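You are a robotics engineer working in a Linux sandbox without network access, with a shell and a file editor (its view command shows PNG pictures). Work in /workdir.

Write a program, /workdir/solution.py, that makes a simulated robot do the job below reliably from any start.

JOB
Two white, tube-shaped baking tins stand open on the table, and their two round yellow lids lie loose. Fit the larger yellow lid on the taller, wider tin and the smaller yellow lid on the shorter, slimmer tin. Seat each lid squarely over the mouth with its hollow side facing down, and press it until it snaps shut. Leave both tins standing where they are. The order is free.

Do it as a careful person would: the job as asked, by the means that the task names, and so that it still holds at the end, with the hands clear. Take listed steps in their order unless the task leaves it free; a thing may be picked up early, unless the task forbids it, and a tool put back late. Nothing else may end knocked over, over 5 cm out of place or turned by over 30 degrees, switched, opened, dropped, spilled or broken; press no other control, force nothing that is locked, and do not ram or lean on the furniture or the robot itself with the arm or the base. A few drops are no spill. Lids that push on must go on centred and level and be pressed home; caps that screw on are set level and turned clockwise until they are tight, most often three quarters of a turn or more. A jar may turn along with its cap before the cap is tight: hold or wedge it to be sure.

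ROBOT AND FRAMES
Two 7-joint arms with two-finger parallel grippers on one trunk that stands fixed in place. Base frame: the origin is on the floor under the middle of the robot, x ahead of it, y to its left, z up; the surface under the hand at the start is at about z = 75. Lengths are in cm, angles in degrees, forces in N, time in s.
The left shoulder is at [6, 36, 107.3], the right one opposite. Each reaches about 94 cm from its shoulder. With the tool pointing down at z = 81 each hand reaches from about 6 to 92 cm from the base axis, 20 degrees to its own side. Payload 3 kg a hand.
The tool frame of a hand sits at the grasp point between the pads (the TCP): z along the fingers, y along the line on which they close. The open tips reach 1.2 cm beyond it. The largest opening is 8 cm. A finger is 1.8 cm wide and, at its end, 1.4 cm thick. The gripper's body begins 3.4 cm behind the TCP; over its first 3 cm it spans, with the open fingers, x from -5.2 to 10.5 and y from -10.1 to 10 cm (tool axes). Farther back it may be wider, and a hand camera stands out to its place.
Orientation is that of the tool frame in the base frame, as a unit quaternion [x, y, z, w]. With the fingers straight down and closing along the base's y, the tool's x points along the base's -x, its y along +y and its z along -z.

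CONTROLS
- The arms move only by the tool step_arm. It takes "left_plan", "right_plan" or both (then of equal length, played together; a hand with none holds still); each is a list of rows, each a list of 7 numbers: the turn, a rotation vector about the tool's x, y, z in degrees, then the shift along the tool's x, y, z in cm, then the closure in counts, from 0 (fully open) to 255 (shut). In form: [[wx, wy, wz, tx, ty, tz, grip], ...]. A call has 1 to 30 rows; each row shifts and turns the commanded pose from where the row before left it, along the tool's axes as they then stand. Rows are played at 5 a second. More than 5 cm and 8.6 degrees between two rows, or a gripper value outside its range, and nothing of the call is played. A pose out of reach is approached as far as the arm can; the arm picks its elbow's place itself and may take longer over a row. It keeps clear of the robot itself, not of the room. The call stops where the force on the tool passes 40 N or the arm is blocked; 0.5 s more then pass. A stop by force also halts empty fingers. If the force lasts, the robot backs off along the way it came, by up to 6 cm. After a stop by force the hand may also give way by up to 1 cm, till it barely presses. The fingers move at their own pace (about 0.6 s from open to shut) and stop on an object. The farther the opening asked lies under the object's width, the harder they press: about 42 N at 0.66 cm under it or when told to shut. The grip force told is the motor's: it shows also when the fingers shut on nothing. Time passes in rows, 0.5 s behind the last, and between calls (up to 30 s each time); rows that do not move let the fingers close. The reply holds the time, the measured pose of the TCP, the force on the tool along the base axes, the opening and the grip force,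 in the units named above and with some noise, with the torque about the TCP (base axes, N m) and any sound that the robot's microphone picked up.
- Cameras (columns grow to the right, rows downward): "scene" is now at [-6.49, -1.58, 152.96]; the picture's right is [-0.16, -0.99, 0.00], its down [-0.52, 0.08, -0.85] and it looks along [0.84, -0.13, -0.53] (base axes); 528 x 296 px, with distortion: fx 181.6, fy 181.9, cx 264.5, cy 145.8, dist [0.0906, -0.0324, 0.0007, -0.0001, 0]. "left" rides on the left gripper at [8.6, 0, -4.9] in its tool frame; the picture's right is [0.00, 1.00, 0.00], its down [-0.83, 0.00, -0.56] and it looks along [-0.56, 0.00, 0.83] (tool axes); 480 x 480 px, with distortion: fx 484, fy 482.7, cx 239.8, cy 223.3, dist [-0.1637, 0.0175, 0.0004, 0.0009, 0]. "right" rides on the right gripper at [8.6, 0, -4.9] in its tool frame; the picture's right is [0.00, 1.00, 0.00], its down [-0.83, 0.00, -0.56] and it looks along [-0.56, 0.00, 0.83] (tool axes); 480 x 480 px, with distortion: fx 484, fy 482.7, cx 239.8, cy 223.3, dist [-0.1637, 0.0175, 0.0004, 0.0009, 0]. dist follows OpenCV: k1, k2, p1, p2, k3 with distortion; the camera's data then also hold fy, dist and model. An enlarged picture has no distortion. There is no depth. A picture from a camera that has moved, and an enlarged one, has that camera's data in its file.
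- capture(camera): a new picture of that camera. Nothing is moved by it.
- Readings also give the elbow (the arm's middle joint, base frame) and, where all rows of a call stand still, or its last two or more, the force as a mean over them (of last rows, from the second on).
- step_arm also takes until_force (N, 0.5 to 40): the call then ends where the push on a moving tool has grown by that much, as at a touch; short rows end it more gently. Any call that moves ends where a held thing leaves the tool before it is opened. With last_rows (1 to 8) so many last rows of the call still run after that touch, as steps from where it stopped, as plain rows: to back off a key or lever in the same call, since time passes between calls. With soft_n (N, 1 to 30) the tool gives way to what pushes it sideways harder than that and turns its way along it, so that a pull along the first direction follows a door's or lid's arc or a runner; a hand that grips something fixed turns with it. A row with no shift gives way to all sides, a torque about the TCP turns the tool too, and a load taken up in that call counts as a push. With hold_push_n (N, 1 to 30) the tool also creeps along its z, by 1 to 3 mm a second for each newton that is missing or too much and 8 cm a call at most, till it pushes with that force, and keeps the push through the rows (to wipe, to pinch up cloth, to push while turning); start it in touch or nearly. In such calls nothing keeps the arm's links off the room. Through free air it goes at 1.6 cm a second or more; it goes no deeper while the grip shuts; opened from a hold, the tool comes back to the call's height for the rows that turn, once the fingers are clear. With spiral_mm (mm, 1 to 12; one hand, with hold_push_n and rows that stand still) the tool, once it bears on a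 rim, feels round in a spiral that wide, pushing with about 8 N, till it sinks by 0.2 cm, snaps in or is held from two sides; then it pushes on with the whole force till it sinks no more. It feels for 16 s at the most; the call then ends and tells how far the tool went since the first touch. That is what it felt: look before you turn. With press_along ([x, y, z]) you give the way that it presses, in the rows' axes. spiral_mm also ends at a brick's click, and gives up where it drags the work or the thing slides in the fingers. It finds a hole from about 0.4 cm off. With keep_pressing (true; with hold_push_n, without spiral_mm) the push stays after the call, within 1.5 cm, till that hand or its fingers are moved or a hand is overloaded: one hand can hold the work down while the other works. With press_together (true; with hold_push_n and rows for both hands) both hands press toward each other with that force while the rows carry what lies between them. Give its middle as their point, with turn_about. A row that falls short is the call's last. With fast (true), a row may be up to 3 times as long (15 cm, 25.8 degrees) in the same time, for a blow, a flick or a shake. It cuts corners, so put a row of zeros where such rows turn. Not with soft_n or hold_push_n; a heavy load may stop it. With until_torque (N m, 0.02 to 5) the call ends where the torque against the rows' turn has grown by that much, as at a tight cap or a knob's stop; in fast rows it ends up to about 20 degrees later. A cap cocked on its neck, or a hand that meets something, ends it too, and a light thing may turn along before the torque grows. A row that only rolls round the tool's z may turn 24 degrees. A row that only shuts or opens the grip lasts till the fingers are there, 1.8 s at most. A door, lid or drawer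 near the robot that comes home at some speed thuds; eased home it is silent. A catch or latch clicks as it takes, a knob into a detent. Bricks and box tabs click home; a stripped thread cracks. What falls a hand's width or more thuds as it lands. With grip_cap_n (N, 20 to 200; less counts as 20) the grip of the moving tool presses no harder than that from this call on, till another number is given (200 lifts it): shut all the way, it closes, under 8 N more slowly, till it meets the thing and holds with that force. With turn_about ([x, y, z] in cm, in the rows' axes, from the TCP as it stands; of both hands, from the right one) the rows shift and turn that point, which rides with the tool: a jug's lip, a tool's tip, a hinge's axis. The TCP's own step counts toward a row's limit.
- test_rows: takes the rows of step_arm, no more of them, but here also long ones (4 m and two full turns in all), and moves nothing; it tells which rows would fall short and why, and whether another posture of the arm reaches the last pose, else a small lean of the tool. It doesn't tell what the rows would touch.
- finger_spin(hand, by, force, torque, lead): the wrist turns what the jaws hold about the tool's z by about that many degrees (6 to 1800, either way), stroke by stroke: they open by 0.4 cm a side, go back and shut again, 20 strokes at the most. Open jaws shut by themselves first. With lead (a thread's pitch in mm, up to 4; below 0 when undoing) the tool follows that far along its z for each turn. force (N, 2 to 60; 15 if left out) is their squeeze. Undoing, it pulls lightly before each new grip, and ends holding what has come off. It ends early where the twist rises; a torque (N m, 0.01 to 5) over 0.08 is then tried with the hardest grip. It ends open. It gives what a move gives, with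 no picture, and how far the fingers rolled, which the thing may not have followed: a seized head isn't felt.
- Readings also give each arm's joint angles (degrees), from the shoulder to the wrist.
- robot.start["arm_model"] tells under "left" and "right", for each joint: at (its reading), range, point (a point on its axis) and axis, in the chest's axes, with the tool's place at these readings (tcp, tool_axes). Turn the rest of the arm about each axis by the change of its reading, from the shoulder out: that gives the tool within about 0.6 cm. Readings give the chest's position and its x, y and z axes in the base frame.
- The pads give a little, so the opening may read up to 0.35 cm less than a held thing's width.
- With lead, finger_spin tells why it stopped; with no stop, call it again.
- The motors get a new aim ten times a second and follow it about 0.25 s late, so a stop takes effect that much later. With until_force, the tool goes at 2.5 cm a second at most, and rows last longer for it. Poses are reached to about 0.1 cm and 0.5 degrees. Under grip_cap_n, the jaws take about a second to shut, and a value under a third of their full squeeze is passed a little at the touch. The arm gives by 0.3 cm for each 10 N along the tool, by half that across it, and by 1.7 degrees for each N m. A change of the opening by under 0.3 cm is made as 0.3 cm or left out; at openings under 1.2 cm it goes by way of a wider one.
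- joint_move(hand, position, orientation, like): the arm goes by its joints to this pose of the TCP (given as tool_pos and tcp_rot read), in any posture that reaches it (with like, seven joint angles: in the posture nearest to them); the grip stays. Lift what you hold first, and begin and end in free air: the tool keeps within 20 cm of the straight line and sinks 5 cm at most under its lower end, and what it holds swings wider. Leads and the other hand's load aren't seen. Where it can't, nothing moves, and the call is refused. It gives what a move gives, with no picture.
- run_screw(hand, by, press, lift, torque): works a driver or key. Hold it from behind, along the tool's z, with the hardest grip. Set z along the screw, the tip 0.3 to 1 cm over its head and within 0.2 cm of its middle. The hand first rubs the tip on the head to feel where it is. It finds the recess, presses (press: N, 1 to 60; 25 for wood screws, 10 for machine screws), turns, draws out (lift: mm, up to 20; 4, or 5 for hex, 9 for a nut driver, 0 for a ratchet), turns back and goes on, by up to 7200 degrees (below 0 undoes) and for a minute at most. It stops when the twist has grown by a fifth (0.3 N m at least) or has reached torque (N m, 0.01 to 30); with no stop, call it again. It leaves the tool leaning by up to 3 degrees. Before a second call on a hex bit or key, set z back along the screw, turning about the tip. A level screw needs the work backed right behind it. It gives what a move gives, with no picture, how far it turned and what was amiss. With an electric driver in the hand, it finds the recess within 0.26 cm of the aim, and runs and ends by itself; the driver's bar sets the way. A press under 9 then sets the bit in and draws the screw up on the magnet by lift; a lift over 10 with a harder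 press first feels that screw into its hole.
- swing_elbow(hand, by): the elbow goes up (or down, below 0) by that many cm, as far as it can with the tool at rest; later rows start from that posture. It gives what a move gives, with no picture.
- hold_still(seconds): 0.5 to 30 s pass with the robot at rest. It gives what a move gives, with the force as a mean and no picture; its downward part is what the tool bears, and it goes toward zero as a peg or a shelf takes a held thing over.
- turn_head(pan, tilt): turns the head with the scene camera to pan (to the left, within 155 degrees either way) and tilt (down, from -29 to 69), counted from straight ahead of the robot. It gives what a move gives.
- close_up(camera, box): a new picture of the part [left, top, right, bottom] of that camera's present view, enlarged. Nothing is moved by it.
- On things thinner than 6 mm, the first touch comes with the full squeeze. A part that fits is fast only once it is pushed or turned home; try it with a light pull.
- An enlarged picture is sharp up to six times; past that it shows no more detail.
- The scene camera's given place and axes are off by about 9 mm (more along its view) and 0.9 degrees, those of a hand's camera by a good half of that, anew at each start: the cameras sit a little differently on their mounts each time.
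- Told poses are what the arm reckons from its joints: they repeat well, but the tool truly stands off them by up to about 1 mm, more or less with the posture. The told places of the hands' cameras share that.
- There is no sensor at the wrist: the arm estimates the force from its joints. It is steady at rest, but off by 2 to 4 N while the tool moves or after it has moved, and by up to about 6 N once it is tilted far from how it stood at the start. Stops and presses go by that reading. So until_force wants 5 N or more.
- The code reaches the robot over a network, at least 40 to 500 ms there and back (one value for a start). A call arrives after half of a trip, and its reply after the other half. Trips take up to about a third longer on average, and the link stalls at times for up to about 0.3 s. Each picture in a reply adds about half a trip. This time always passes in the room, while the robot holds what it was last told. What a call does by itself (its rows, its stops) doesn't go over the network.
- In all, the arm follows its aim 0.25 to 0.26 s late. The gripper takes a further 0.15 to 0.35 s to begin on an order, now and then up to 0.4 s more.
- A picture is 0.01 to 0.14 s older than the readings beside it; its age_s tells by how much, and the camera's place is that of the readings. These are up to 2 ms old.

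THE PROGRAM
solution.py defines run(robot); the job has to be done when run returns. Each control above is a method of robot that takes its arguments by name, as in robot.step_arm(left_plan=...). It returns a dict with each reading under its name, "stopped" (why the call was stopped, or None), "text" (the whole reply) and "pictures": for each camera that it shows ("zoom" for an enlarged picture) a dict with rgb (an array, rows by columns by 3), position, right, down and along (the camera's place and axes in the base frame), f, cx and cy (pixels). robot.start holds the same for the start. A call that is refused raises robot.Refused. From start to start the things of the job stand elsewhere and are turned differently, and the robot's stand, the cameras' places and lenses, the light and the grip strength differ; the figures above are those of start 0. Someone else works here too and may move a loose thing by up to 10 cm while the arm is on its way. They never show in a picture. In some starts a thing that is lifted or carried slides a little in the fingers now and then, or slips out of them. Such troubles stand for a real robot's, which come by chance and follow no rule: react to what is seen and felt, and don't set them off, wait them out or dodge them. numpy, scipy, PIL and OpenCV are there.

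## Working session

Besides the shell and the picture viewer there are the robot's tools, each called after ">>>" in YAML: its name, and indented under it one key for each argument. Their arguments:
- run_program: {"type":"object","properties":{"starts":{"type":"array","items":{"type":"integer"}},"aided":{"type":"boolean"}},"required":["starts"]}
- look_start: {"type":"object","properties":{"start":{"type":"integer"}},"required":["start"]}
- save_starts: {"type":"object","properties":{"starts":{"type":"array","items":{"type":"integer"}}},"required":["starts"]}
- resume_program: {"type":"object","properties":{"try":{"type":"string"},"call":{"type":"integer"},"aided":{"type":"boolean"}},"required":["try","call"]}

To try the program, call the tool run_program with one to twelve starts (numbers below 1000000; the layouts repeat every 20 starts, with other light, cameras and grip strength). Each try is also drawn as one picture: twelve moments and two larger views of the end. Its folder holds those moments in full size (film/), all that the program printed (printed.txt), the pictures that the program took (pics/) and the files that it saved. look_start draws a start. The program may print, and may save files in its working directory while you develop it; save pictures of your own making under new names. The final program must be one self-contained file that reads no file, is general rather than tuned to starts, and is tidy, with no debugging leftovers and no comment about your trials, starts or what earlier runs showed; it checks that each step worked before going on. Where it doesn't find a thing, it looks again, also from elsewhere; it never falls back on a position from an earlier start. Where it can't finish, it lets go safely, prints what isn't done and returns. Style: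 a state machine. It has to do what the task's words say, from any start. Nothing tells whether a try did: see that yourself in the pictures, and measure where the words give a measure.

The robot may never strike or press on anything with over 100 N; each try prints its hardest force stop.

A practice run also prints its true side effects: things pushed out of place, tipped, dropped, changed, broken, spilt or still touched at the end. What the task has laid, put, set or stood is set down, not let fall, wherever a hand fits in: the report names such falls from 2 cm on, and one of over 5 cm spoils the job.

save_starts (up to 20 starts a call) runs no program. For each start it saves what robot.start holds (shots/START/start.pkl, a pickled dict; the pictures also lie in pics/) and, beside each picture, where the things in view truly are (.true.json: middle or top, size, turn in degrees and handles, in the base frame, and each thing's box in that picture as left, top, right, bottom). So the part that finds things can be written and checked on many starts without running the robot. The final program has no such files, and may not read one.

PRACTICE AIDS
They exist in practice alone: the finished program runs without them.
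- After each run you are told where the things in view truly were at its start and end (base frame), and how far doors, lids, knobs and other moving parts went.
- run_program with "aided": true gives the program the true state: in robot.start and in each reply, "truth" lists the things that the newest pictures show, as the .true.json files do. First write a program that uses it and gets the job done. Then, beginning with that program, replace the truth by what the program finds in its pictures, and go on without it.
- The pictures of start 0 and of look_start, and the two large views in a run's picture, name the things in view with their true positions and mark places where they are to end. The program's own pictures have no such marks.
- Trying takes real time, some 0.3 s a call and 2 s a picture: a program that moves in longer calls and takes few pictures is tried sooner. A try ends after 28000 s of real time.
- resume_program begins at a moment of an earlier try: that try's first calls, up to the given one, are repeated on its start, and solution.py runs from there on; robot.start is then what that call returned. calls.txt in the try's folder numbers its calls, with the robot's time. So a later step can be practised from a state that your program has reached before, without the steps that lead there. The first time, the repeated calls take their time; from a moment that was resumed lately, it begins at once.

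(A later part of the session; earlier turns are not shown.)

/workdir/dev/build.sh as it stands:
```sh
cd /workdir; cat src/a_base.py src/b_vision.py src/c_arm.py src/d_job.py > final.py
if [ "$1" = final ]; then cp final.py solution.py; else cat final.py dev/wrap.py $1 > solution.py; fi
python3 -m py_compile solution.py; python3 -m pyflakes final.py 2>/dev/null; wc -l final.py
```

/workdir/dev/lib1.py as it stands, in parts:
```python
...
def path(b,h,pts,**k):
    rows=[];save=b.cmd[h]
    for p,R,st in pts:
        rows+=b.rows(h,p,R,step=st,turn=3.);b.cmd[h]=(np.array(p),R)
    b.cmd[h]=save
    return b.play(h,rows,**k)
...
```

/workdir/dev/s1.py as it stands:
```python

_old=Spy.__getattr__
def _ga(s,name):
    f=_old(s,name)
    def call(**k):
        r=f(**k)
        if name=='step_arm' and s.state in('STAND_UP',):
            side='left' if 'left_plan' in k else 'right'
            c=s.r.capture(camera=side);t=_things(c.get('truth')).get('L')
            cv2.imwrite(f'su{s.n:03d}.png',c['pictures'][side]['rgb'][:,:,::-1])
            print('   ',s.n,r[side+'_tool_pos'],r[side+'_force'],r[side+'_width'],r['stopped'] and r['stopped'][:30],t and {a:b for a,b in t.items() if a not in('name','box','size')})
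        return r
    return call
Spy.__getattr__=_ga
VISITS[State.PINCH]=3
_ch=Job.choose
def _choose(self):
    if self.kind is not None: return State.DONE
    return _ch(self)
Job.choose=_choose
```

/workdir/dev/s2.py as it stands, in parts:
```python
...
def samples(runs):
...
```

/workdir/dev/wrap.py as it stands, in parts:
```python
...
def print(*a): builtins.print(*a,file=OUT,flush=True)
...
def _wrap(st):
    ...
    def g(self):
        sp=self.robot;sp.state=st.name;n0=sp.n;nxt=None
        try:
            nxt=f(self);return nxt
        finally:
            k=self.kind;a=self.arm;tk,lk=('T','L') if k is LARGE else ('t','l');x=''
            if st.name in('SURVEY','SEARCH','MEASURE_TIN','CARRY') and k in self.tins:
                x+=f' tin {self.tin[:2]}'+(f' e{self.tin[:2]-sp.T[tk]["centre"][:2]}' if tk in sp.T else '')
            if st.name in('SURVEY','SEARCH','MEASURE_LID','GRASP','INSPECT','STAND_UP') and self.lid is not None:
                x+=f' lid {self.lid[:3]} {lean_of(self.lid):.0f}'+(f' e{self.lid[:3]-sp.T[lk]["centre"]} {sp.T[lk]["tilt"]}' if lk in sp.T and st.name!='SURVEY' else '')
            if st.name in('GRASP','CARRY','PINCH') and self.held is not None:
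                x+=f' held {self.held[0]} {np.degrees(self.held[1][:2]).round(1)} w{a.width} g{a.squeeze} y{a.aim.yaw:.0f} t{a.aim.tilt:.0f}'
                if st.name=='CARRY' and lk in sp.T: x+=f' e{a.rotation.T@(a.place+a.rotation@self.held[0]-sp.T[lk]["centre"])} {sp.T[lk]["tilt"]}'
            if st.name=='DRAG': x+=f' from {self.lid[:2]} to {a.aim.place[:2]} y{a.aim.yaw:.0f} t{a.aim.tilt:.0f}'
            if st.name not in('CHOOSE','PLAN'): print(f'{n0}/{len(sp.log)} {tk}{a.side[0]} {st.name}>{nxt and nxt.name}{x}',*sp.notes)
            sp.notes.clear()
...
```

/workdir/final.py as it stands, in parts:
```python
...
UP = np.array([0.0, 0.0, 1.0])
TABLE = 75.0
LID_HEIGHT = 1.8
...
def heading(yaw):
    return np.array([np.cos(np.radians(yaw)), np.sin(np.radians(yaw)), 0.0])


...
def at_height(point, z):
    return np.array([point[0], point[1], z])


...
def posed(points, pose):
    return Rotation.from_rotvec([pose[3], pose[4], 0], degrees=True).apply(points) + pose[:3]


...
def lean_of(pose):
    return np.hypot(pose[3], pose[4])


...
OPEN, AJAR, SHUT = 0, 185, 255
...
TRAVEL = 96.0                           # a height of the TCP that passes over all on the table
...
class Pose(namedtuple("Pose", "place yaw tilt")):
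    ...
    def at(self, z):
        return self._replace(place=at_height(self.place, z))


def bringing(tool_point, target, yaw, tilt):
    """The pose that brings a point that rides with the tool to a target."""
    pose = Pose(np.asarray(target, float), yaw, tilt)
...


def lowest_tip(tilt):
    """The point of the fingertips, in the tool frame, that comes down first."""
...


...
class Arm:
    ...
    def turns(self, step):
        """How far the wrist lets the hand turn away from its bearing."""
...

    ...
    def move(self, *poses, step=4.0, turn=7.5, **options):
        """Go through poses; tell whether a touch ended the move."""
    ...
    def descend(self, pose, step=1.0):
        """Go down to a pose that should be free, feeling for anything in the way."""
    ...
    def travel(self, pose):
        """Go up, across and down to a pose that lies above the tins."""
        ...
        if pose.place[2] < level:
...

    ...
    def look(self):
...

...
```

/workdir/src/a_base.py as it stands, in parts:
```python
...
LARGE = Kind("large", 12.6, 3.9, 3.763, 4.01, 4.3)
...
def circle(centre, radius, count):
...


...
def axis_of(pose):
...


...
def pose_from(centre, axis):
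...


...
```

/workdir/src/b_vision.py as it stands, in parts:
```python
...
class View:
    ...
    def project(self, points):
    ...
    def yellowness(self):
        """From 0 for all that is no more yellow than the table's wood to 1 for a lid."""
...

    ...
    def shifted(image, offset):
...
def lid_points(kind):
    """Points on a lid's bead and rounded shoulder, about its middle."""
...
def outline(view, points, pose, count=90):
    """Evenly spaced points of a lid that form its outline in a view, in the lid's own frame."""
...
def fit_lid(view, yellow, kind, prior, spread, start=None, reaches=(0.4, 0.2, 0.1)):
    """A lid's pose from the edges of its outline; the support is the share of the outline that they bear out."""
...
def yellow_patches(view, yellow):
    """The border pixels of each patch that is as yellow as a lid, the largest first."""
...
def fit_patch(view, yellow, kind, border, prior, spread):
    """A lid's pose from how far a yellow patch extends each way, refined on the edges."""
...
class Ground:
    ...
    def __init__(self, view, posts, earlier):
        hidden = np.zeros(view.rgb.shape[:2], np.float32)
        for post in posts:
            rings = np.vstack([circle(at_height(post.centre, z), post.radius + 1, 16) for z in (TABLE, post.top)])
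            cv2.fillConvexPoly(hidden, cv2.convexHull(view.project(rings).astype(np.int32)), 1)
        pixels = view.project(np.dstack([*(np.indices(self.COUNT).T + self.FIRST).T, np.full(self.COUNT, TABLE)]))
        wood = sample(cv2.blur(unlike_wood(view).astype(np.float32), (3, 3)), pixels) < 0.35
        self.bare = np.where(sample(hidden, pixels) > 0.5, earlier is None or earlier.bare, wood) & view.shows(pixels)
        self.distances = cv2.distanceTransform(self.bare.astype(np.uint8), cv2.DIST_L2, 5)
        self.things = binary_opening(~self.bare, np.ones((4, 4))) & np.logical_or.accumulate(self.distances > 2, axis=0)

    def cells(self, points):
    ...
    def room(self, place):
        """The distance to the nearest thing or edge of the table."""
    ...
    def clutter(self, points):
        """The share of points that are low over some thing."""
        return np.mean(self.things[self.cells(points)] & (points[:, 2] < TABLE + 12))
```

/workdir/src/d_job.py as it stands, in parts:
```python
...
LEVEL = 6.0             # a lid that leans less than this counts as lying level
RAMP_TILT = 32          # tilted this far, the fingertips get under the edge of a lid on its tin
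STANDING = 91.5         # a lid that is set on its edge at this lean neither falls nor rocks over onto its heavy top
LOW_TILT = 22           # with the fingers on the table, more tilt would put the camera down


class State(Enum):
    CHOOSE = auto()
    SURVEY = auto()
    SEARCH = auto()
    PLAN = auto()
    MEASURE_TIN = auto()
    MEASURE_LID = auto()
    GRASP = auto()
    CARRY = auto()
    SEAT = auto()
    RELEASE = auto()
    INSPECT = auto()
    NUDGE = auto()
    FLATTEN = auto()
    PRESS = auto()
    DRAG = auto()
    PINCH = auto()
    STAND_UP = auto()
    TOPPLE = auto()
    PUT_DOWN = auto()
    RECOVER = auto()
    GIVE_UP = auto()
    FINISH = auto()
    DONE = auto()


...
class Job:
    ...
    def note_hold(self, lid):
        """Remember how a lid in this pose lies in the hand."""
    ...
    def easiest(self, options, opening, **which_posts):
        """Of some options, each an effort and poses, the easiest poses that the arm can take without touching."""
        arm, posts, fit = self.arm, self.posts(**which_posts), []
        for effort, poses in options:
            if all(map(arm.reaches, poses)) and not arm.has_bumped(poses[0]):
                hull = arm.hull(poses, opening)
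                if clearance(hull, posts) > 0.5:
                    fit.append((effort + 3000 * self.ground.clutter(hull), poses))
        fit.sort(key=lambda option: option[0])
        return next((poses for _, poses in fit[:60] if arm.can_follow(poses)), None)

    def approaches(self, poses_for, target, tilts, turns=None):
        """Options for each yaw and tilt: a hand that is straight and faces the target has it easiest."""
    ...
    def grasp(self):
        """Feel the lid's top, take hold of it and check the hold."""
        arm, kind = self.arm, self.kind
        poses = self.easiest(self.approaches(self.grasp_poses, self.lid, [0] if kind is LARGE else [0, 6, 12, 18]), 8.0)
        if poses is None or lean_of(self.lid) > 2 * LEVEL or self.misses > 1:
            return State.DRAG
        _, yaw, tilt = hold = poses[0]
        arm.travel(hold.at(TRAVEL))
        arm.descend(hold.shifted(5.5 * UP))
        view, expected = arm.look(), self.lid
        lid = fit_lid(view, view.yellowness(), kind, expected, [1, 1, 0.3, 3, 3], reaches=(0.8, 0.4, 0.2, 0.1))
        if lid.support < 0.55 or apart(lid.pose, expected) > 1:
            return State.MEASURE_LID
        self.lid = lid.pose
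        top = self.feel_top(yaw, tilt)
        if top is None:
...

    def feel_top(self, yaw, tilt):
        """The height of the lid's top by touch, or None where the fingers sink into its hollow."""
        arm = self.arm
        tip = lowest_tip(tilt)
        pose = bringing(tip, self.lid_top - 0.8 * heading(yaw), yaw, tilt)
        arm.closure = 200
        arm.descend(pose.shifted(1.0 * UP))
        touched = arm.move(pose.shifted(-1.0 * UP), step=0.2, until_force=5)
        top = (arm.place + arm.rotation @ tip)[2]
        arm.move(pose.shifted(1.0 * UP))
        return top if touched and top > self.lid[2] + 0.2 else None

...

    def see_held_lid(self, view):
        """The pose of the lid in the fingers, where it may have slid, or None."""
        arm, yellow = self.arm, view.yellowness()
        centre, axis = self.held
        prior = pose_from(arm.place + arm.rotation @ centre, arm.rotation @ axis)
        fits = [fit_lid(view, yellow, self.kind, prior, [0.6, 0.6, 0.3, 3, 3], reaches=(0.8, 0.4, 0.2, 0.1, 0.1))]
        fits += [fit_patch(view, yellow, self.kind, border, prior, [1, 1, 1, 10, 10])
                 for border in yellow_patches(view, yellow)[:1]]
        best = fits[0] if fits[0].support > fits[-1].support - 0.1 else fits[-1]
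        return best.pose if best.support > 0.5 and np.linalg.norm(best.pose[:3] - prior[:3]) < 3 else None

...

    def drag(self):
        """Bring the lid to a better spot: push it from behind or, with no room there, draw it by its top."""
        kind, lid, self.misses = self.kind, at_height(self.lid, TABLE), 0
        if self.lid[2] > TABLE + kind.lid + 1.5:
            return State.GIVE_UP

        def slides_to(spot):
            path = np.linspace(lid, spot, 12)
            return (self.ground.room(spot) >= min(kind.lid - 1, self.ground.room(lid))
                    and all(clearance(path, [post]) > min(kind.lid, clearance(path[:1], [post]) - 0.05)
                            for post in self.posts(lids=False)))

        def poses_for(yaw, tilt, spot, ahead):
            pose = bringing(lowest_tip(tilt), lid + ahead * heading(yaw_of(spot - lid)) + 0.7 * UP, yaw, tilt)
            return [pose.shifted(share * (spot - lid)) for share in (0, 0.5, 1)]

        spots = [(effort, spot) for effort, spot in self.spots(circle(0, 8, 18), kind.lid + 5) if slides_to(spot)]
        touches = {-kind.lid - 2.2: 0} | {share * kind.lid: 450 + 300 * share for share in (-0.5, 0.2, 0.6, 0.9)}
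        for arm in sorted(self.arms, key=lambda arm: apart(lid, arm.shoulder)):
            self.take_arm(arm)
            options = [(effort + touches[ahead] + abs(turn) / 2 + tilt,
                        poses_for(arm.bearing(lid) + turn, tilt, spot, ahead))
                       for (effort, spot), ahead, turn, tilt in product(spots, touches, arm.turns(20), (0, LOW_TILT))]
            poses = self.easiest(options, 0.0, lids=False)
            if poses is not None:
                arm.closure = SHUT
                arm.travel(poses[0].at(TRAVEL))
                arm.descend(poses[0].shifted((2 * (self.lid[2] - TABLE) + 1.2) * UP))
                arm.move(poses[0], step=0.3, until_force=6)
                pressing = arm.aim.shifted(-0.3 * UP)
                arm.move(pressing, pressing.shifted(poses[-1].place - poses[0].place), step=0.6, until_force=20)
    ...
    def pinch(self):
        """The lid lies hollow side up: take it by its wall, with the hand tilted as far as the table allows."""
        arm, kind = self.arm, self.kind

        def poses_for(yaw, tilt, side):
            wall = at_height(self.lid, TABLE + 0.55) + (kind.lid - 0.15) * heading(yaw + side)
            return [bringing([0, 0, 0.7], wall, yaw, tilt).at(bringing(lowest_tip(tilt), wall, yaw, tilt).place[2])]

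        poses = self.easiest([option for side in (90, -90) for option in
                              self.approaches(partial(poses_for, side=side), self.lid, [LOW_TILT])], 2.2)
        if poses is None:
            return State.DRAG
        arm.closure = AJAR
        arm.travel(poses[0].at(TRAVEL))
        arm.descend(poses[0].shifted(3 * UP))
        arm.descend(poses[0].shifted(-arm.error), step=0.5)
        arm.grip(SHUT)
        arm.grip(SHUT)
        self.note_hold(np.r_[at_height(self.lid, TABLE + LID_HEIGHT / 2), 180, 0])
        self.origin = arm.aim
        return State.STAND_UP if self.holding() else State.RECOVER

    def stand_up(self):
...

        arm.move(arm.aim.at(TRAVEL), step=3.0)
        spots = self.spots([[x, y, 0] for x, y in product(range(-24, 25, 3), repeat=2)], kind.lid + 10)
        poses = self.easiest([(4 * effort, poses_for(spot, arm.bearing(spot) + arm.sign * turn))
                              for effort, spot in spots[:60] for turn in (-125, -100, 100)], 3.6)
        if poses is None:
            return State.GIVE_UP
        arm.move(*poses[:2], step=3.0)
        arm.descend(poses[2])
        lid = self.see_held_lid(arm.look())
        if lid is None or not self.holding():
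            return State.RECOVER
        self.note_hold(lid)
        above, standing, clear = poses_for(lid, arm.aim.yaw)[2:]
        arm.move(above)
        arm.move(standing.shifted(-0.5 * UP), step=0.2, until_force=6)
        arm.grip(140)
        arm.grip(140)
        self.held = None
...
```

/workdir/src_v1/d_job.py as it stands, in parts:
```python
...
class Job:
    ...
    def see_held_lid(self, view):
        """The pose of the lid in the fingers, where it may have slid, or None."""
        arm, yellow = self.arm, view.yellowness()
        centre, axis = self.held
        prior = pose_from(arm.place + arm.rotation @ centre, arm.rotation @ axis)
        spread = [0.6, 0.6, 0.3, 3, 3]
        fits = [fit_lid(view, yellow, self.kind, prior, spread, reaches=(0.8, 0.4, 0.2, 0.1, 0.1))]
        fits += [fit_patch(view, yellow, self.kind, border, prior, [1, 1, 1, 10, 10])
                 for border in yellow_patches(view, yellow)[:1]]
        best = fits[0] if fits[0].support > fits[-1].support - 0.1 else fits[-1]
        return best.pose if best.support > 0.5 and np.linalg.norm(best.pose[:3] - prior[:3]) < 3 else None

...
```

View /workdir/m.png

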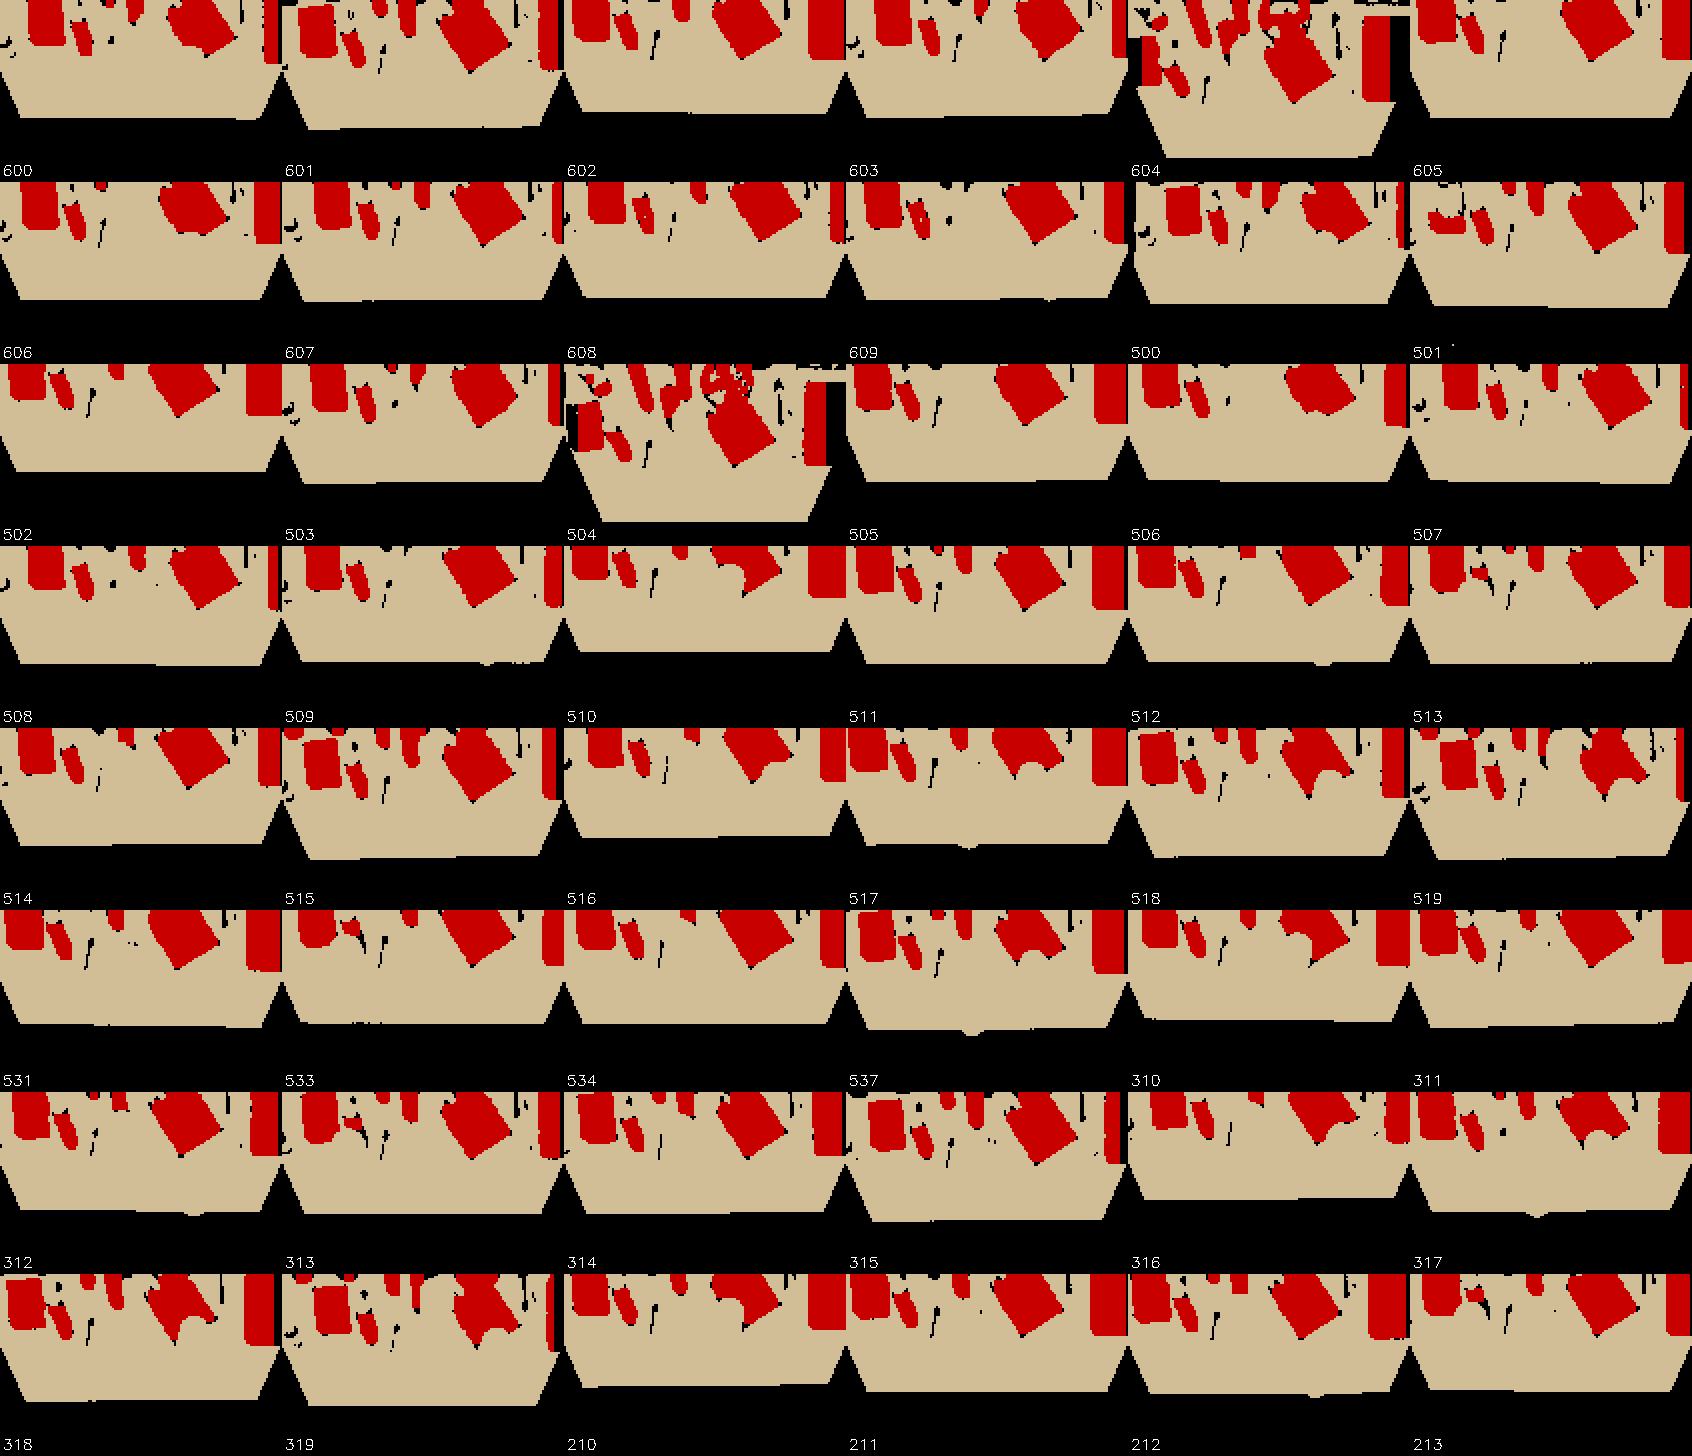

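```bash
cd /workdir && python3 - <<'E'
def sub(f,a,b):
    s=open(f).read();assert s.count(a)==1,(f,a,s.count(a));open(f,'w').write(s.replace(a,b))
V='src/b_vision.py';J='src/d_job.py'
sub(V,'''        self.things = binary_opening(~self.bare, np.ones((4, 4))) & np.logical_or.accumulate(self.distances > 2, axis=0)
''','''        past_edge = np.logical_or.accumulate(self.distances > 2, axis=0)
        self.things = binary_opening(~self.bare, np.ones((4, 4))) & past_edge
''')
sub(V,'''"""The share of points that are low over some thing."""''','''"""The share of points that are low over some bulky thing."""''')
sub(J,'''STANDING = 91.5         # a lid that is set on its edge at this lean neither falls nor rocks over onto its heavy top
LOW_TILT = 22           # with the fingers on the table, more tilt would put the camera down
''','''STANDING = (91.5, 90.0, 93.0)   # set on its edge at about these leans, a lid doesn't fall or rock over onto its top
LOW_TILT = 22           # with the fingers on the table, more tilt would put the camera down
FAR_TILT = -45          # with the camera on top, the fingers reach farthest at this tilt
''')
sub(J,'''    DRAG = auto()
''','''    PROBE = auto()
    DRAG = auto()
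''')
sub(J,'fit.append((effort + 3000 * self.ground.clutter(hull), poses))','fit.append((effort + 2000 * np.sqrt(self.ground.clutter(hull)), poses))')
sub(J,'''self.misses > 1:
            return State.DRAG''','''self.misses > 1:
            return State.PROBE''')
sub(J,'''    def feel_top(self, yaw, tilt):
        """The height of the lid's top by touch, or None where the fingers sink into its hollow."""
        arm = self.arm
        tip = lowest_tip(tilt)
        pose = bringing(tip, self.lid_top - 0.8 * heading(yaw), yaw, tilt)
        arm.closure = 200
        arm.descend(pose.shifted(1.0 * UP))
        touched = arm.move(pose.shifted(-1.0 * UP), step=0.2, until_force=5)
        top = (arm.place + arm.rotation @ tip)[2]
        arm.move(pose.shifted(1.0 * UP))
''','''    def feeling_poses(self, yaw, tilt):
        """The poses in which the fingertips are just below and just above the lid's top."""
        pose = bringing(lowest_tip(tilt), self.lid_top - 0.8 * heading(yaw), yaw, tilt)
        return [pose.shifted(-UP), pose.shifted(UP)]

    def feel_top(self, yaw, tilt):
        """The height of the lid's top by touch, or None where the fingers sink into its hollow."""
        arm, (below, above) = self.arm, self.feeling_poses(yaw, tilt)
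        arm.closure = 200
        arm.descend(above)
        touched = arm.move(below, step=0.2, until_force=5)
        top = (arm.place + arm.rotation @ lowest_tip(tilt))[2]
        arm.move(above)
''')
sub(J,'''    def see_held_lid(self, view):
        """The pose of the lid in the fingers, where it may have slid, or None."""''','''    def see_held_lid(self, view, spread=(0.6, 0.6, 0.3, 3, 3)):
        """The pose of the lid in the fingers, where it may have slid and turned by about the spread, or None."""''')
sub(J,'prior, [0.6, 0.6, 0.3, 3, 3], reaches=(0.8, 0.4, 0.2, 0.1, 0.1))]','prior, spread, reaches=(0.8, 0.4, 0.2, 0.1, 0.1))]')
sub(J,'''    def drag(self):
''','''    def probe(self):
        """The lid can't be grasped as it lies: feel whether it is hollow side up, for then it can be pinched."""
        poses = self.easiest(self.approaches(self.feeling_poses, self.lid, (0, LOW_TILT)), 2.0)
        if poses is None or lean_of(self.lid) > 3 * LEVEL:
            return State.DRAG
        _, yaw, tilt = above = poses[1]
        self.arm.closure = AJAR
        self.arm.travel(above.at(TRAVEL))
        return State.PINCH if self.feel_top(yaw, tilt) is None else State.DRAG

    def drag(self):
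''')
sub(J,'''            return (self.ground.room(spot) >= min(kind.lid - 1, self.ground.room(lid))
''','''            return (self.ground.room(path).min() >= min(kind.lid, self.ground.room(lid)) - 1
''')
sub(J,'''        touches = {-kind.lid - 2.2: 0} | {share * kind.lid: 450 + 300 * share for share in (-0.5, 0.2, 0.6, 0.9)}
''','''        drawing = 250 if lean_of(self.lid) > LEVEL / 2 else 60      # it would take along what the lid lies on
        touches = {-kind.lid - 2.2: 0} | {share * kind.lid: drawing + 45 * share for share in (-0.5, 0.2, 0.6, 0.9)}
        tilts = {0: 0, LOW_TILT: 5, FAR_TILT: 100}
''')
sub(J,'''            options = [(effort + touches[ahead] + abs(turn) / 2 + tilt,
''','''            options = [(3 * effort + touches[ahead] + abs(turn) / 10 + tilts[tilt],
''')
sub(J,'in product(spots, touches, arm.turns(20), (0, LOW_TILT))]','in product(spots, touches, arm.turns(20), tilts)]')
sub(J,'''            wall = at_height(self.lid, TABLE + 0.55) + (kind.lid - 0.15) * heading(yaw + side)
''','''            wall = posed((kind.lid - 0.15) * heading(yaw + side) - 0.55 * UP, self.lid)
            wall[2] = max(wall[2], TABLE + 0.55)
''')
sub(J,'''        self.note_hold(np.r_[at_height(self.lid, TABLE + LID_HEIGHT / 2), 180, 0])
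''','''        tips = arm.aim.place + arm.aim.rotation @ lowest_tip(LOW_TILT) + sag
''') if 0 else None
sub(J,'''        self.note_hold(np.r_[at_height(self.lid, TABLE + LID_HEIGHT / 2), 180, 0])
''','''        tips = poses[0].place + poses[0].rotation @ lowest_tip(LOW_TILT)
        self.note_hold(np.r_[at_height(self.lid, tips[2] + LID_HEIGHT / 2 - 0.55), 180, 0])
''')
sub(J,'''        arm, kind = self.arm, self.kind

        def poses_for(spot, yaw):
            centre, axis = self.held
            tilt = np.degrees(np.arctan2(axis[0], axis[2])) + STANDING - 180
''','''        arm, kind, lean = self.arm, self.kind, STANDING[(self.visits[State.STAND_UP] - 1) % len(STANDING)]

        def poses_for(spot, yaw):
            centre, axis = self.held
            tilt = np.degrees(np.arctan2(axis[0], axis[2])) + lean - 180
''')
sub(J,'''        arm.descend(poses[2])
        lid = self.see_held_lid(arm.look())
''','''        arm.descend(poses[2])
        lid = self.see_held_lid(arm.look(), spread=(0.1, 0.1, 0.1, 10, 10))     # a pinch lets it turn, but not shift
''')
E
bash dev/build.sh dev/s1.py; awk 'length>120' final.py; sed -n 40,85p runs/077_start609/calls.txt | tr '\n' ';'
```

```text
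1416 final.py
40 64.5 s step_arm;41 66.0 s step_arm;42 67.4 s step_arm;43 71.9 s step_arm;44 73.2 s turn_head;45 73.5 s capture;46 73.9 s close_up;47 78.9 s step_arm;48 79.1 s capture;49 81.1 s test_rows;50 82.6 s step_arm;51 89.2 s step_arm;52 92.8 s step_arm;53 97.7 s step_arm;54 99.3 s step_arm;55 103.8 s step_arm;56 105.2 s turn_head;57 105.5 s capture;58 105.8 s close_up;59 110.0 s step_arm;60 110.2 s capture;61 111.6 s test_rows;62 113.4 s step_arm;63 120.0 s step_arm;64 124.2 s step_arm;65 128.4 s step_arm;66 129.9 s step_arm;67 134.2 s step_arm;68 135.5 s turn_head;69 135.8 s capture;70 136.2 s close_up;71 140.0 s step_arm;72 140.2 s capture;73 142.0 s test_rows;74 144.1 s step_arm;75 150.8 s step_arm;76 154.4 s step_arm;77 158.6 s step_arm;78 160.2 s step_arm;79 165.3 s step_arm;80 166.6 s turn_head;81 166.8 s capture;82 167.2 s close_up;83 171.8 s step_arm;84 172.1 s capture;85 173.7 s test_rows;
```

```bash
cd /workdir && sed -i '/VISITS\[State.PINCH\]=3/d' dev/s1.py && sed -i "s/if st.name in('SURVEY','SEARCH','MEASURE_LID','GRASP','INSPECT','STAND_UP')/if st.name in('SURVEY','SEARCH','MEASURE_LID','GRASP','INSPECT','STAND_UP')/" dev/wrap.py && bash dev/build.sh dev/s1.py
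```

```text
1416 final.py
```

>>> resume_program:
  try: "077_start609"
  call: 43
  aided: true

```text
start 609: the program ran to its end; ended at 498 s after 233 calls; force stops 0; side effects: none; picture: runs/079_start609/film.png
truly, at the start (base frame, cm): cocoa tin middle [82.9, 1.6, 81.3], turned -25.0 degrees; empty baking powder tin middle [56.5, -30.5, 80.0], turned -104.0 degrees; lid middle [65.0, 21.0, 75.9], turned -90.0 degrees; lid middle [87.0, 32.0, 85.3], turned -80.0 degrees; choc spread jar middle [87.0, 32.0, 80.5], turned -80.0 degrees; teaspoon middle [85.0, 20.0, 75.7], turned -15.0 degrees; lid middle [63.0, -7.0, 75.9], turned -90.0 degrees
truly, at the end (base frame, cm): cocoa tin middle [82.9, 1.6, 81.3], turned -24.0 degrees; empty baking powder tin middle [56.5, -30.5, 80.0], turned -104.0 degrees; lid middle [82.9, 1.6, 87.0], turned -158.0 degrees; lid middle [63.0, -7.0, 75.9], turned -90.0 degrees; teaspoon middle [85.0, 19.9, 75.7], turned -16.0 degrees; lid middle [87.0, 32.0, 85.3], turned -80.0 degrees; mug middle [103.9, 6.3, 79.8], turned -20.0 degrees; choc spread jar middle [87.0, 32.0, 80.5], turned -80.0 degrees; salt drum lid middle [111.4, 20.5, 92.8], turned -65.0 degrees; salt drum middle [111.4, 20.5, 84.0], turned -65.0 degrees; steel mixing bowl middle [107.6, -18.5, 80.2], turned -90.0 degrees
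truly, parts that move: kitchen scale tare button slides from 0 (shut) to 2 (open) mm: -0 at the start, -0 to -0 on the way, -0 at the end
```

```bash
cd /workdir && cut -c1-200 $(ls -d runs/* | tail -1)/out.txt | sed "s/'foot_top.*//"
```

```text
0/2 Tr SURVEY>PLAN tin [83.5   1.25] e[ 0.6  -0.35] lid [83.   16.61 76.71] 0
3/9 Tl MEASURE_TIN>PLAN tin [82.9   1.59] e[-0.   -0.01]
14/10 Tl MEASURE_LID>GRASP lid [83.06 16.81 76.52] 8 e[ 0.06 -0.09  0.02] 171
16/10 Tl GRASP>PROBE lid [83.06 16.81 76.52] 8 e[ 0.06 -0.09  0.02] 171
16/10 Tl PROBE>PINCH
21/10 Tl PINCH>STAND_UP held [0.29 4.01 1.23] [21.6 -0.7] w0.34 g38.0 y-34 t22
    28 [80.55, 13.49, 96.24] [-1.2, 1.2, -0.4] 0.3 None {'centre': [83.0, 16.6, 95.3], 'yaw': -179.0, 'tilt': 175, 
    30 [70.59, 19.36, 96.18] [-1.5, -3.3, 1.3] 0.3 None {'centre': [74.0, 16.8, 95.8], 'yaw': 121.0, 'tilt': 94, 
    31 [70.73, 19.4, 82.7] [-2.6, -4.2, 1.9] 0.27 None {'centre': [74.1, 16.9, 82.3], 'yaw': 111.0, 'tilt': 102, 
    33 [70.92, 19.65, 82.61] [-2.6, -4.2, 3.1] 0.27 None {'centre': [74.4, 17.2, 82.3], 'yaw': 123.0, 'tilt': 94, 
    34 [70.88, 19.58, 79.45] [-1.3, -3.6, 2.2] 0.27 stopped in row 18 (left hand): {'centre': [74.3, 17.1, 79.2], 'yaw': 123.0, 'tilt': 94, 
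    35 [70.88, 19.59, 79.45] [-0.2, -4.0, 1.4] 3.57 None {'centre': [77.8, 21.0, 76.2], 'yaw': 81.0, 'tilt': 176, 
    36 [70.89, 19.59, 79.46] [-0.2, -4.0, 1.4] 3.57 None {'centre': [77.8, 21.0, 76.2], 'yaw': 81.0, 'tilt': 176, 
    37 [68.02, 17.21, 79.41] [-2.9, -3.4, 1.3] 3.57 None {'centre': [77.8, 21.0, 76.2], 'yaw': 81.0, 'tilt': 176, 
27/11 Tl STAND_UP>MEASURE_LID lid [74.25 17.05 79.3 ] 90 e[ 0.15  0.15 -3.  ] 102 touch
37/12 Tl MEASURE_LID>PLAN lid [77.67 20.92 76.42] 0 e[-0.13 -0.08  0.22] 176
39/13 Tl MEASURE_LID>GRASP lid [77.73 20.88 76.35] 0 e[-0.07 -0.12  0.15] 176
41/14 Tl GRASP>PINCH lid [77.8  20.89 76.3 ] 3 e[-0.   -0.11  0.1 ] 176
48/14 Tl PINCH>STAND_UP held [ 0.15 -4.13  1.16] [21.4  0.3] w0.42 g37.9 y-12 t22
    55 [78.44, 25.06, 95.9] [0.1, -2.3, 0.0] 0.42 None {'centre': [77.8, 21.0, 95.1], 'yaw': 80.0, 'tilt': 176, 
    57 [73.66, 14.1, 95.99] [-0.3, -2.8, 1.9] 0.34 None {'centre': [71.7, 17.6, 95.7], 'yaw': -48.0, 'tilt': 97, 
    58 [73.58, 14.03, 82.56] [-0.7, -3.0, 1.3] 0.34 None {'centre': [71.6, 17.6, 82.4], 'yaw': -48.0, 'tilt': 97, 
    60 [73.61, 14.06, 82.52] [-3.5, -4.1, -0.2] 0.34 None {'centre': [71.6, 17.6, 82.3], 'yaw': -48.0, 'tilt': 97, 
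    61 [73.58, 14.0, 79.48] [-2.3, -2.2, 2.5] 0.3 stopped in row 18 (left hand): {'centre': [71.6, 17.6, 79.3], 'yaw': -48.0, 'tilt': 97, 
    62 [73.58, 14.0, 79.47] [-2.1, -2.4, 1.6] 3.61 None {'centre': [74.6, 21.3, 76.1], 'yaw': -29.0, 'tilt': 177, 
    63 [73.58, 14.0, 79.48] [-2.1, -2.4, 1.7] 3.61 None {'centre': [74.6, 21.3, 76.1], 'yaw': -29.0, 'tilt': 177, 
    64 [70.88, 11.79, 79.43] [-1.3, -3.0, 2.2] 3.61 None {'centre': [74.6, 21.3, 76.1], 'yaw': -29.0, 'tilt': 177, 
54/15 Tl STAND_UP>MEASURE_LID lid [71.8  17.93 79.3 ] 90 e[ 0.2   0.33 -3.1 ] 97 touch
64/16 Tl MEASURE_LID>PLAN lid [74.59 21.24 76.16] 0 e[-0.01 -0.06  0.06] 177
66/17 Tl MEASURE_LID>GRASP lid [74.61 21.19 76.23] 0 e[ 0.01 -0.11  0.13] 177
68/18 Tl GRASP>PINCH lid [74.64 21.22 76.18] 1 e[ 0.04 -0.08  0.08] 177
75/18 Tl PINCH>STAND_UP held [ 0.13 -4.19  1.11] [21.4 -0.1] w0.38 g37.9 y-12 t22
    82 [75.33, 25.32, 95.92] [-1.2, -2.4, 1.8] 0.38 None {'centre': [74.6, 21.3, 95.0], 'yaw': -31.0, 'tilt': 177, 
    84 [73.69, 14.29, 95.91] [-2.6, -4.4, 1.6] 0.34 None {'centre': [71.7, 17.9, 95.7], 'yaw': 156.0, 'tilt': 98, 
    85 [73.64, 14.32, 82.65] [-1.7, -5.3, 1.5] 0.34 None {'centre': [71.7, 17.9, 82.4], 'yaw': 156.0, 'tilt': 98, 
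    87 [73.77, 14.26, 82.63] [-2.9, -3.8, 2.3] 0.34 None {'centre': [71.8, 17.8, 82.5], 'yaw': 148.0, 'tilt': 95, 
    88 [73.75, 14.18, 79.41] [-1.2, -3.4, 7.4] 0.34 None {'centre': [71.8, 17.8, 79.3], 'yaw': 147.0, 'tilt': 95, 
    89 [73.73, 14.18, 79.42] [-0.5, -3.1, 2.4] 3.65 None {'centre': [75.2, 21.1, 76.1], 'yaw': -153.0, 'tilt': 177, 
    90 [73.73, 14.18, 79.42] [-0.5, -3.0, 2.4] 3.65 None {'centre': [75.2, 21.1, 76.1], 'yaw': -153.0, 'tilt': 177, 
    91 [70.99, 11.96, 79.15] [-1.7, -3.6, 0.7] 3.65 None {'centre': [75.2, 21.1, 76.1], 'yaw': -153.0, 'tilt': 177, 
81/19 Tl STAND_UP>MEASURE_LID lid [71.81 18.16 79.3 ] 90 e[ 0.11  0.26 -3.1 ] 98
91/20 Tl MEASURE_LID>PLAN lid [75.15 21.   76.22] 0 e[-0.05 -0.1   0.12] 177
93/21 Tl MEASURE_LID>GRASP lid [75.21 21.02 76.23] 0 e[ 0.01 -0.08  0.13] 177
95/22 Tl GRASP>PINCH lid [75.23 20.99 76.19] 2 e[ 0.03 -0.11  0.09] 177
102/22 Tl PINCH>STAND_UP held [ 0.13 -4.16  1.09] [21.3  0.3] w0.34 g38.2 y-12 t22
    109 [75.87, 25.13, 96.02] [0.0, -1.5, -0.3] 0.34 None {'centre': [75.3, 21.1, 95.1], 'yaw': -154.0, 'tilt': 175, 
    111 [74.26, 14.05, 96.07] [-2.1, -4.8, 1.0] 0.3 None {'centre': [72.4, 17.8, 95.7], 'yaw': 111.0, 'tilt': 105, 
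    112 [74.2, 14.08, 82.68] [-2.0, -5.7, 0.9] 0.3 None {'centre': [72.4, 17.8, 82.3], 'yaw': 110.0, 'tilt': 105, 
    114 [74.33, 14.11, 82.28] [-3.4, -4.3, 0.9] 0.3 None {'centre': [72.6, 17.8, 82.2], 'yaw': 125.0, 'tilt': 93, 
    115 [74.44, 14.06, 79.34] [-2.7, -2.1, 2.4] 0.3 stopped in row 18 (left hand): {'centre': [72.7, 17.8, 79.2], 'yaw': 125.0, 'tilt': 93, 
    116 [74.32, 14.13, 79.26] [-3.3, -5.1, -1.1] 3.61 None {'centre': [72.5, 17.5, 79.2], 'yaw': 129.0, 'tilt': 90, 
    117 [74.32, 14.13, 79.26] [-3.3, -5.1, -1.2] 3.61 None {'centre': [72.5, 17.5, 79.2], 'yaw': 129.0, 'tilt': 90, 
    118 [71.44, 11.89, 79.28] [-2.6, -2.8, 2.7] 3.61 None {'centre': [72.5, 17.5, 79.2], 'yaw': 129.0, 'tilt': 90, 
108/23 Tl STAND_UP>MEASURE_LID lid [72.42 17.95 79.3 ] 90 e[ 0.02  0.15 -3.  ] 105 touch
118/24 Tl MEASURE_LID>TOPPLE lid [72.6  17.5  79.02] 91 e[ 0.1   0.   -0.18] 90
120/24 Tl TOPPLE>SURVEY
124/26 Tr SURVEY>PLAN tin [82.9   1.59] e[-0.   -0.01] lid [69.51 15.25 75.6 ] 0
128/27 Tl MEASURE_LID>GRASP lid [69.58 15.24 76.07] 0 e[-0.12  0.04  0.17] 0
130/32 Tl GRASP>CARRY lid [70.87 14.34 75.92] 0 e[-0.03  0.04  0.02] 0 held [-1.58 -0.12  1.8 ] [ 0.2 -0. ] w7.75 g17.9 y-18 t0 touch
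150/32 Tl CARRY>None tin [82.9   1.59] e[-0.   -0.01] held [-1.58 -0.12  1.8 ] [ 0.2 -0. ] w7.45 g35.0 y-21 t5 e[ -9.7   -4.1  -15.36] 0  (left hand): the held thing left the tool; the comma
CARRY: stopped in row 10 (left hand): the held thing left the tool; the commanded pose is now the measured one
151/32 Tl RECOVER>PUT_DOWN
152/32 Tl PUT_DOWN>RELEASE touch
155/33 Tl RELEASE>SURVEY
158/35 Tr SURVEY>PLAN tin [82.9   1.59] e[-0.   -0.01] lid [74.36 14.15 75.52] 0
162/36 Tl MEASURE_LID>GRASP lid [74.16 14.07 76.06] 0 e[-0.14  0.07  0.16] 0
164/40 Tl GRASP>CARRY lid [75.16 13.48 75.93] 0 e[-0.04 -0.02  0.03] 0 held [-1.56 -0.02  1.8 ] [-0.3  0. ] w7.79 g18.1 y-10 t0 touch
182/41 Tl CARRY>SEAT tin [82.87  1.58] e[-0.03 -0.02] held [-1.63 -0.03  1.93] [0.6 0.2] w7.79 g18.1 y-24 t9 e[-0.03 -0.02  0.06] 9
185/41 Tl SEAT>RELEASE
187/42 Tl RELEASE>INSPECT
190/44 Tl INSPECT>PRESS lid [82.91  1.59 87.2 ] 0 e[-0.09 -0.01  0.1 ] 0
193/44 Tl PRESS>INSPECT snap touch
198/46 Tl INSPECT>CHOOSE lid [82.89  1.53 87.08] 0 e[-0.01 -0.07  0.08] 0
The large lid is pressed home.
The small lid is NOT fitted.
time 497.3
```

```bash
cd /workdir && cat > dev/s6.py <<'E'
import sys;sys.path.insert(0,'dev')
from s2 import *
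ims=[]
for run_,v,P,R,c,a,t in samples(['078_start609','079_start609','074_start511']):
    prior=pose_from(P+R@c,R@a);y=v.yellowness();o=[]
    f=fit_lid(v,y,LARGE,prior,[.1,.1,.1,10,10],reaches=(0.8,0.4,0.2,0.1,0.1))
    g=fit_patch(v,y,LARGE,yellow_patches(v,y)[0],prior,[1,1,1,10,10])
    h=fit_patch(v,y,LARGE,yellow_patches(v,y)[0],prior,[.1,.1,.1,10,10])
    print(run_,t['tilt'],f'{lean_of(prior)-t["tilt"]:5.1f}',R.T@(t['centre']-prior[:3]),*[f'| {lean_of(x.pose)-t["tilt"]:5.1f} s{x.support:.2f}' for x in(f,g,h)],R.T@(f.pose[:3]-t['centre']),np.degrees(R.T@axis_of(f.pose))[1].round(1))
    im=v.rgb[:,:,::-1].astype(np.uint8).copy();Y=cv2.cvtColor((y*255).astype(np.uint8),cv2.COLOR_GRAY2BGR)
    for I in(im,Y):
        for p in v.project(posed(outline(v,lid_points(LARGE),f.pose,200),f.pose)): cv2.circle(I,(int(p[0]),int(p[1])),1,(0,0,255),-1)
    ims.append(np.vstack([im[240:],Y[240:]]))
ims=ims[:8];cv2.imwrite('m.png',np.vstack([np.hstack(ims[i:i+4]) for i in(0,4)]))
E
python3 dev/s6.py
```

```text
078_start609 94  -2.6 [-0.13  0.12 -0.04] |  -2.0 s0.67 |  -2.3 s0.67 |  -2.0 s0.67 [ 0.14 -0.1   0.05] -1.7
078_start609 104 -12.5 [0.06 0.17 0.1 ] |   0.7 s0.77 |  -3.7 s0.80 |   0.7 s0.80 [-0.01 -0.08 -0.05] -1.0
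078_start609 91   0.2 [ 0.07  0.16 -0.15] |   0.0 s0.63 |  -0.8 s0.67 |  -0.0 s0.63 [-0.06 -0.07  0.17] -0.9
079_start609 102 -10.8 [-0.25  0.06 -0.12] |  -2.9 s0.87 |  -3.4 s0.83 |  -2.9 s0.87 [ 0.25 -0.02  0.13] -0.1
079_start609 97  -6.8 [-0.02  0.12 -0.41] |  -3.2 s0.77 |  -2.5 s0.73 |  -3.2 s0.77 [ 0.01 -0.13  0.39] 1.7
079_start609 98  -5.1 [-0.02  0.2  -0.27] |  -2.2 s0.73 |  -2.0 s0.73 |  -2.2 s0.73 [ 0.01 -0.13  0.27] 0.7
079_start609 105 -13.5 [-0.09  0.15 -0.03] |  -1.6 s0.77 |  -3.9 s0.77 |  -1.5 s0.77 [ 0.12 -0.11  0.07] 0.4
074_start511 93  -1.3 [0.16 0.18 0.1 ] |   1.1 s0.72 |   1.2 s0.72 |   1.1 s0.72 [-0.07 -0.05 -0.  ] 1.2
074_start511 96  -4.6 [-0.01  0.09 -0.16] |   0.9 s0.74 |   0.4 s0.74 |   0.9 s0.74 [-0.07 -0.04  0.05] -2.2
074_start511 92  -0.5 [-0.04  0.14  0.08] |   0.0 s0.70 |   0.2 s0.70 |   0.0 s0.69 [ 0.05 -0.09 -0.07] 0.5
074_start511 94  -2.6 [ 0.06 -0.13  0.01] |  -0.1 s0.73 |  -0.9 s0.71 |  -0.2 s0.71 [-0.06  0.   -0.02] -0.5
```

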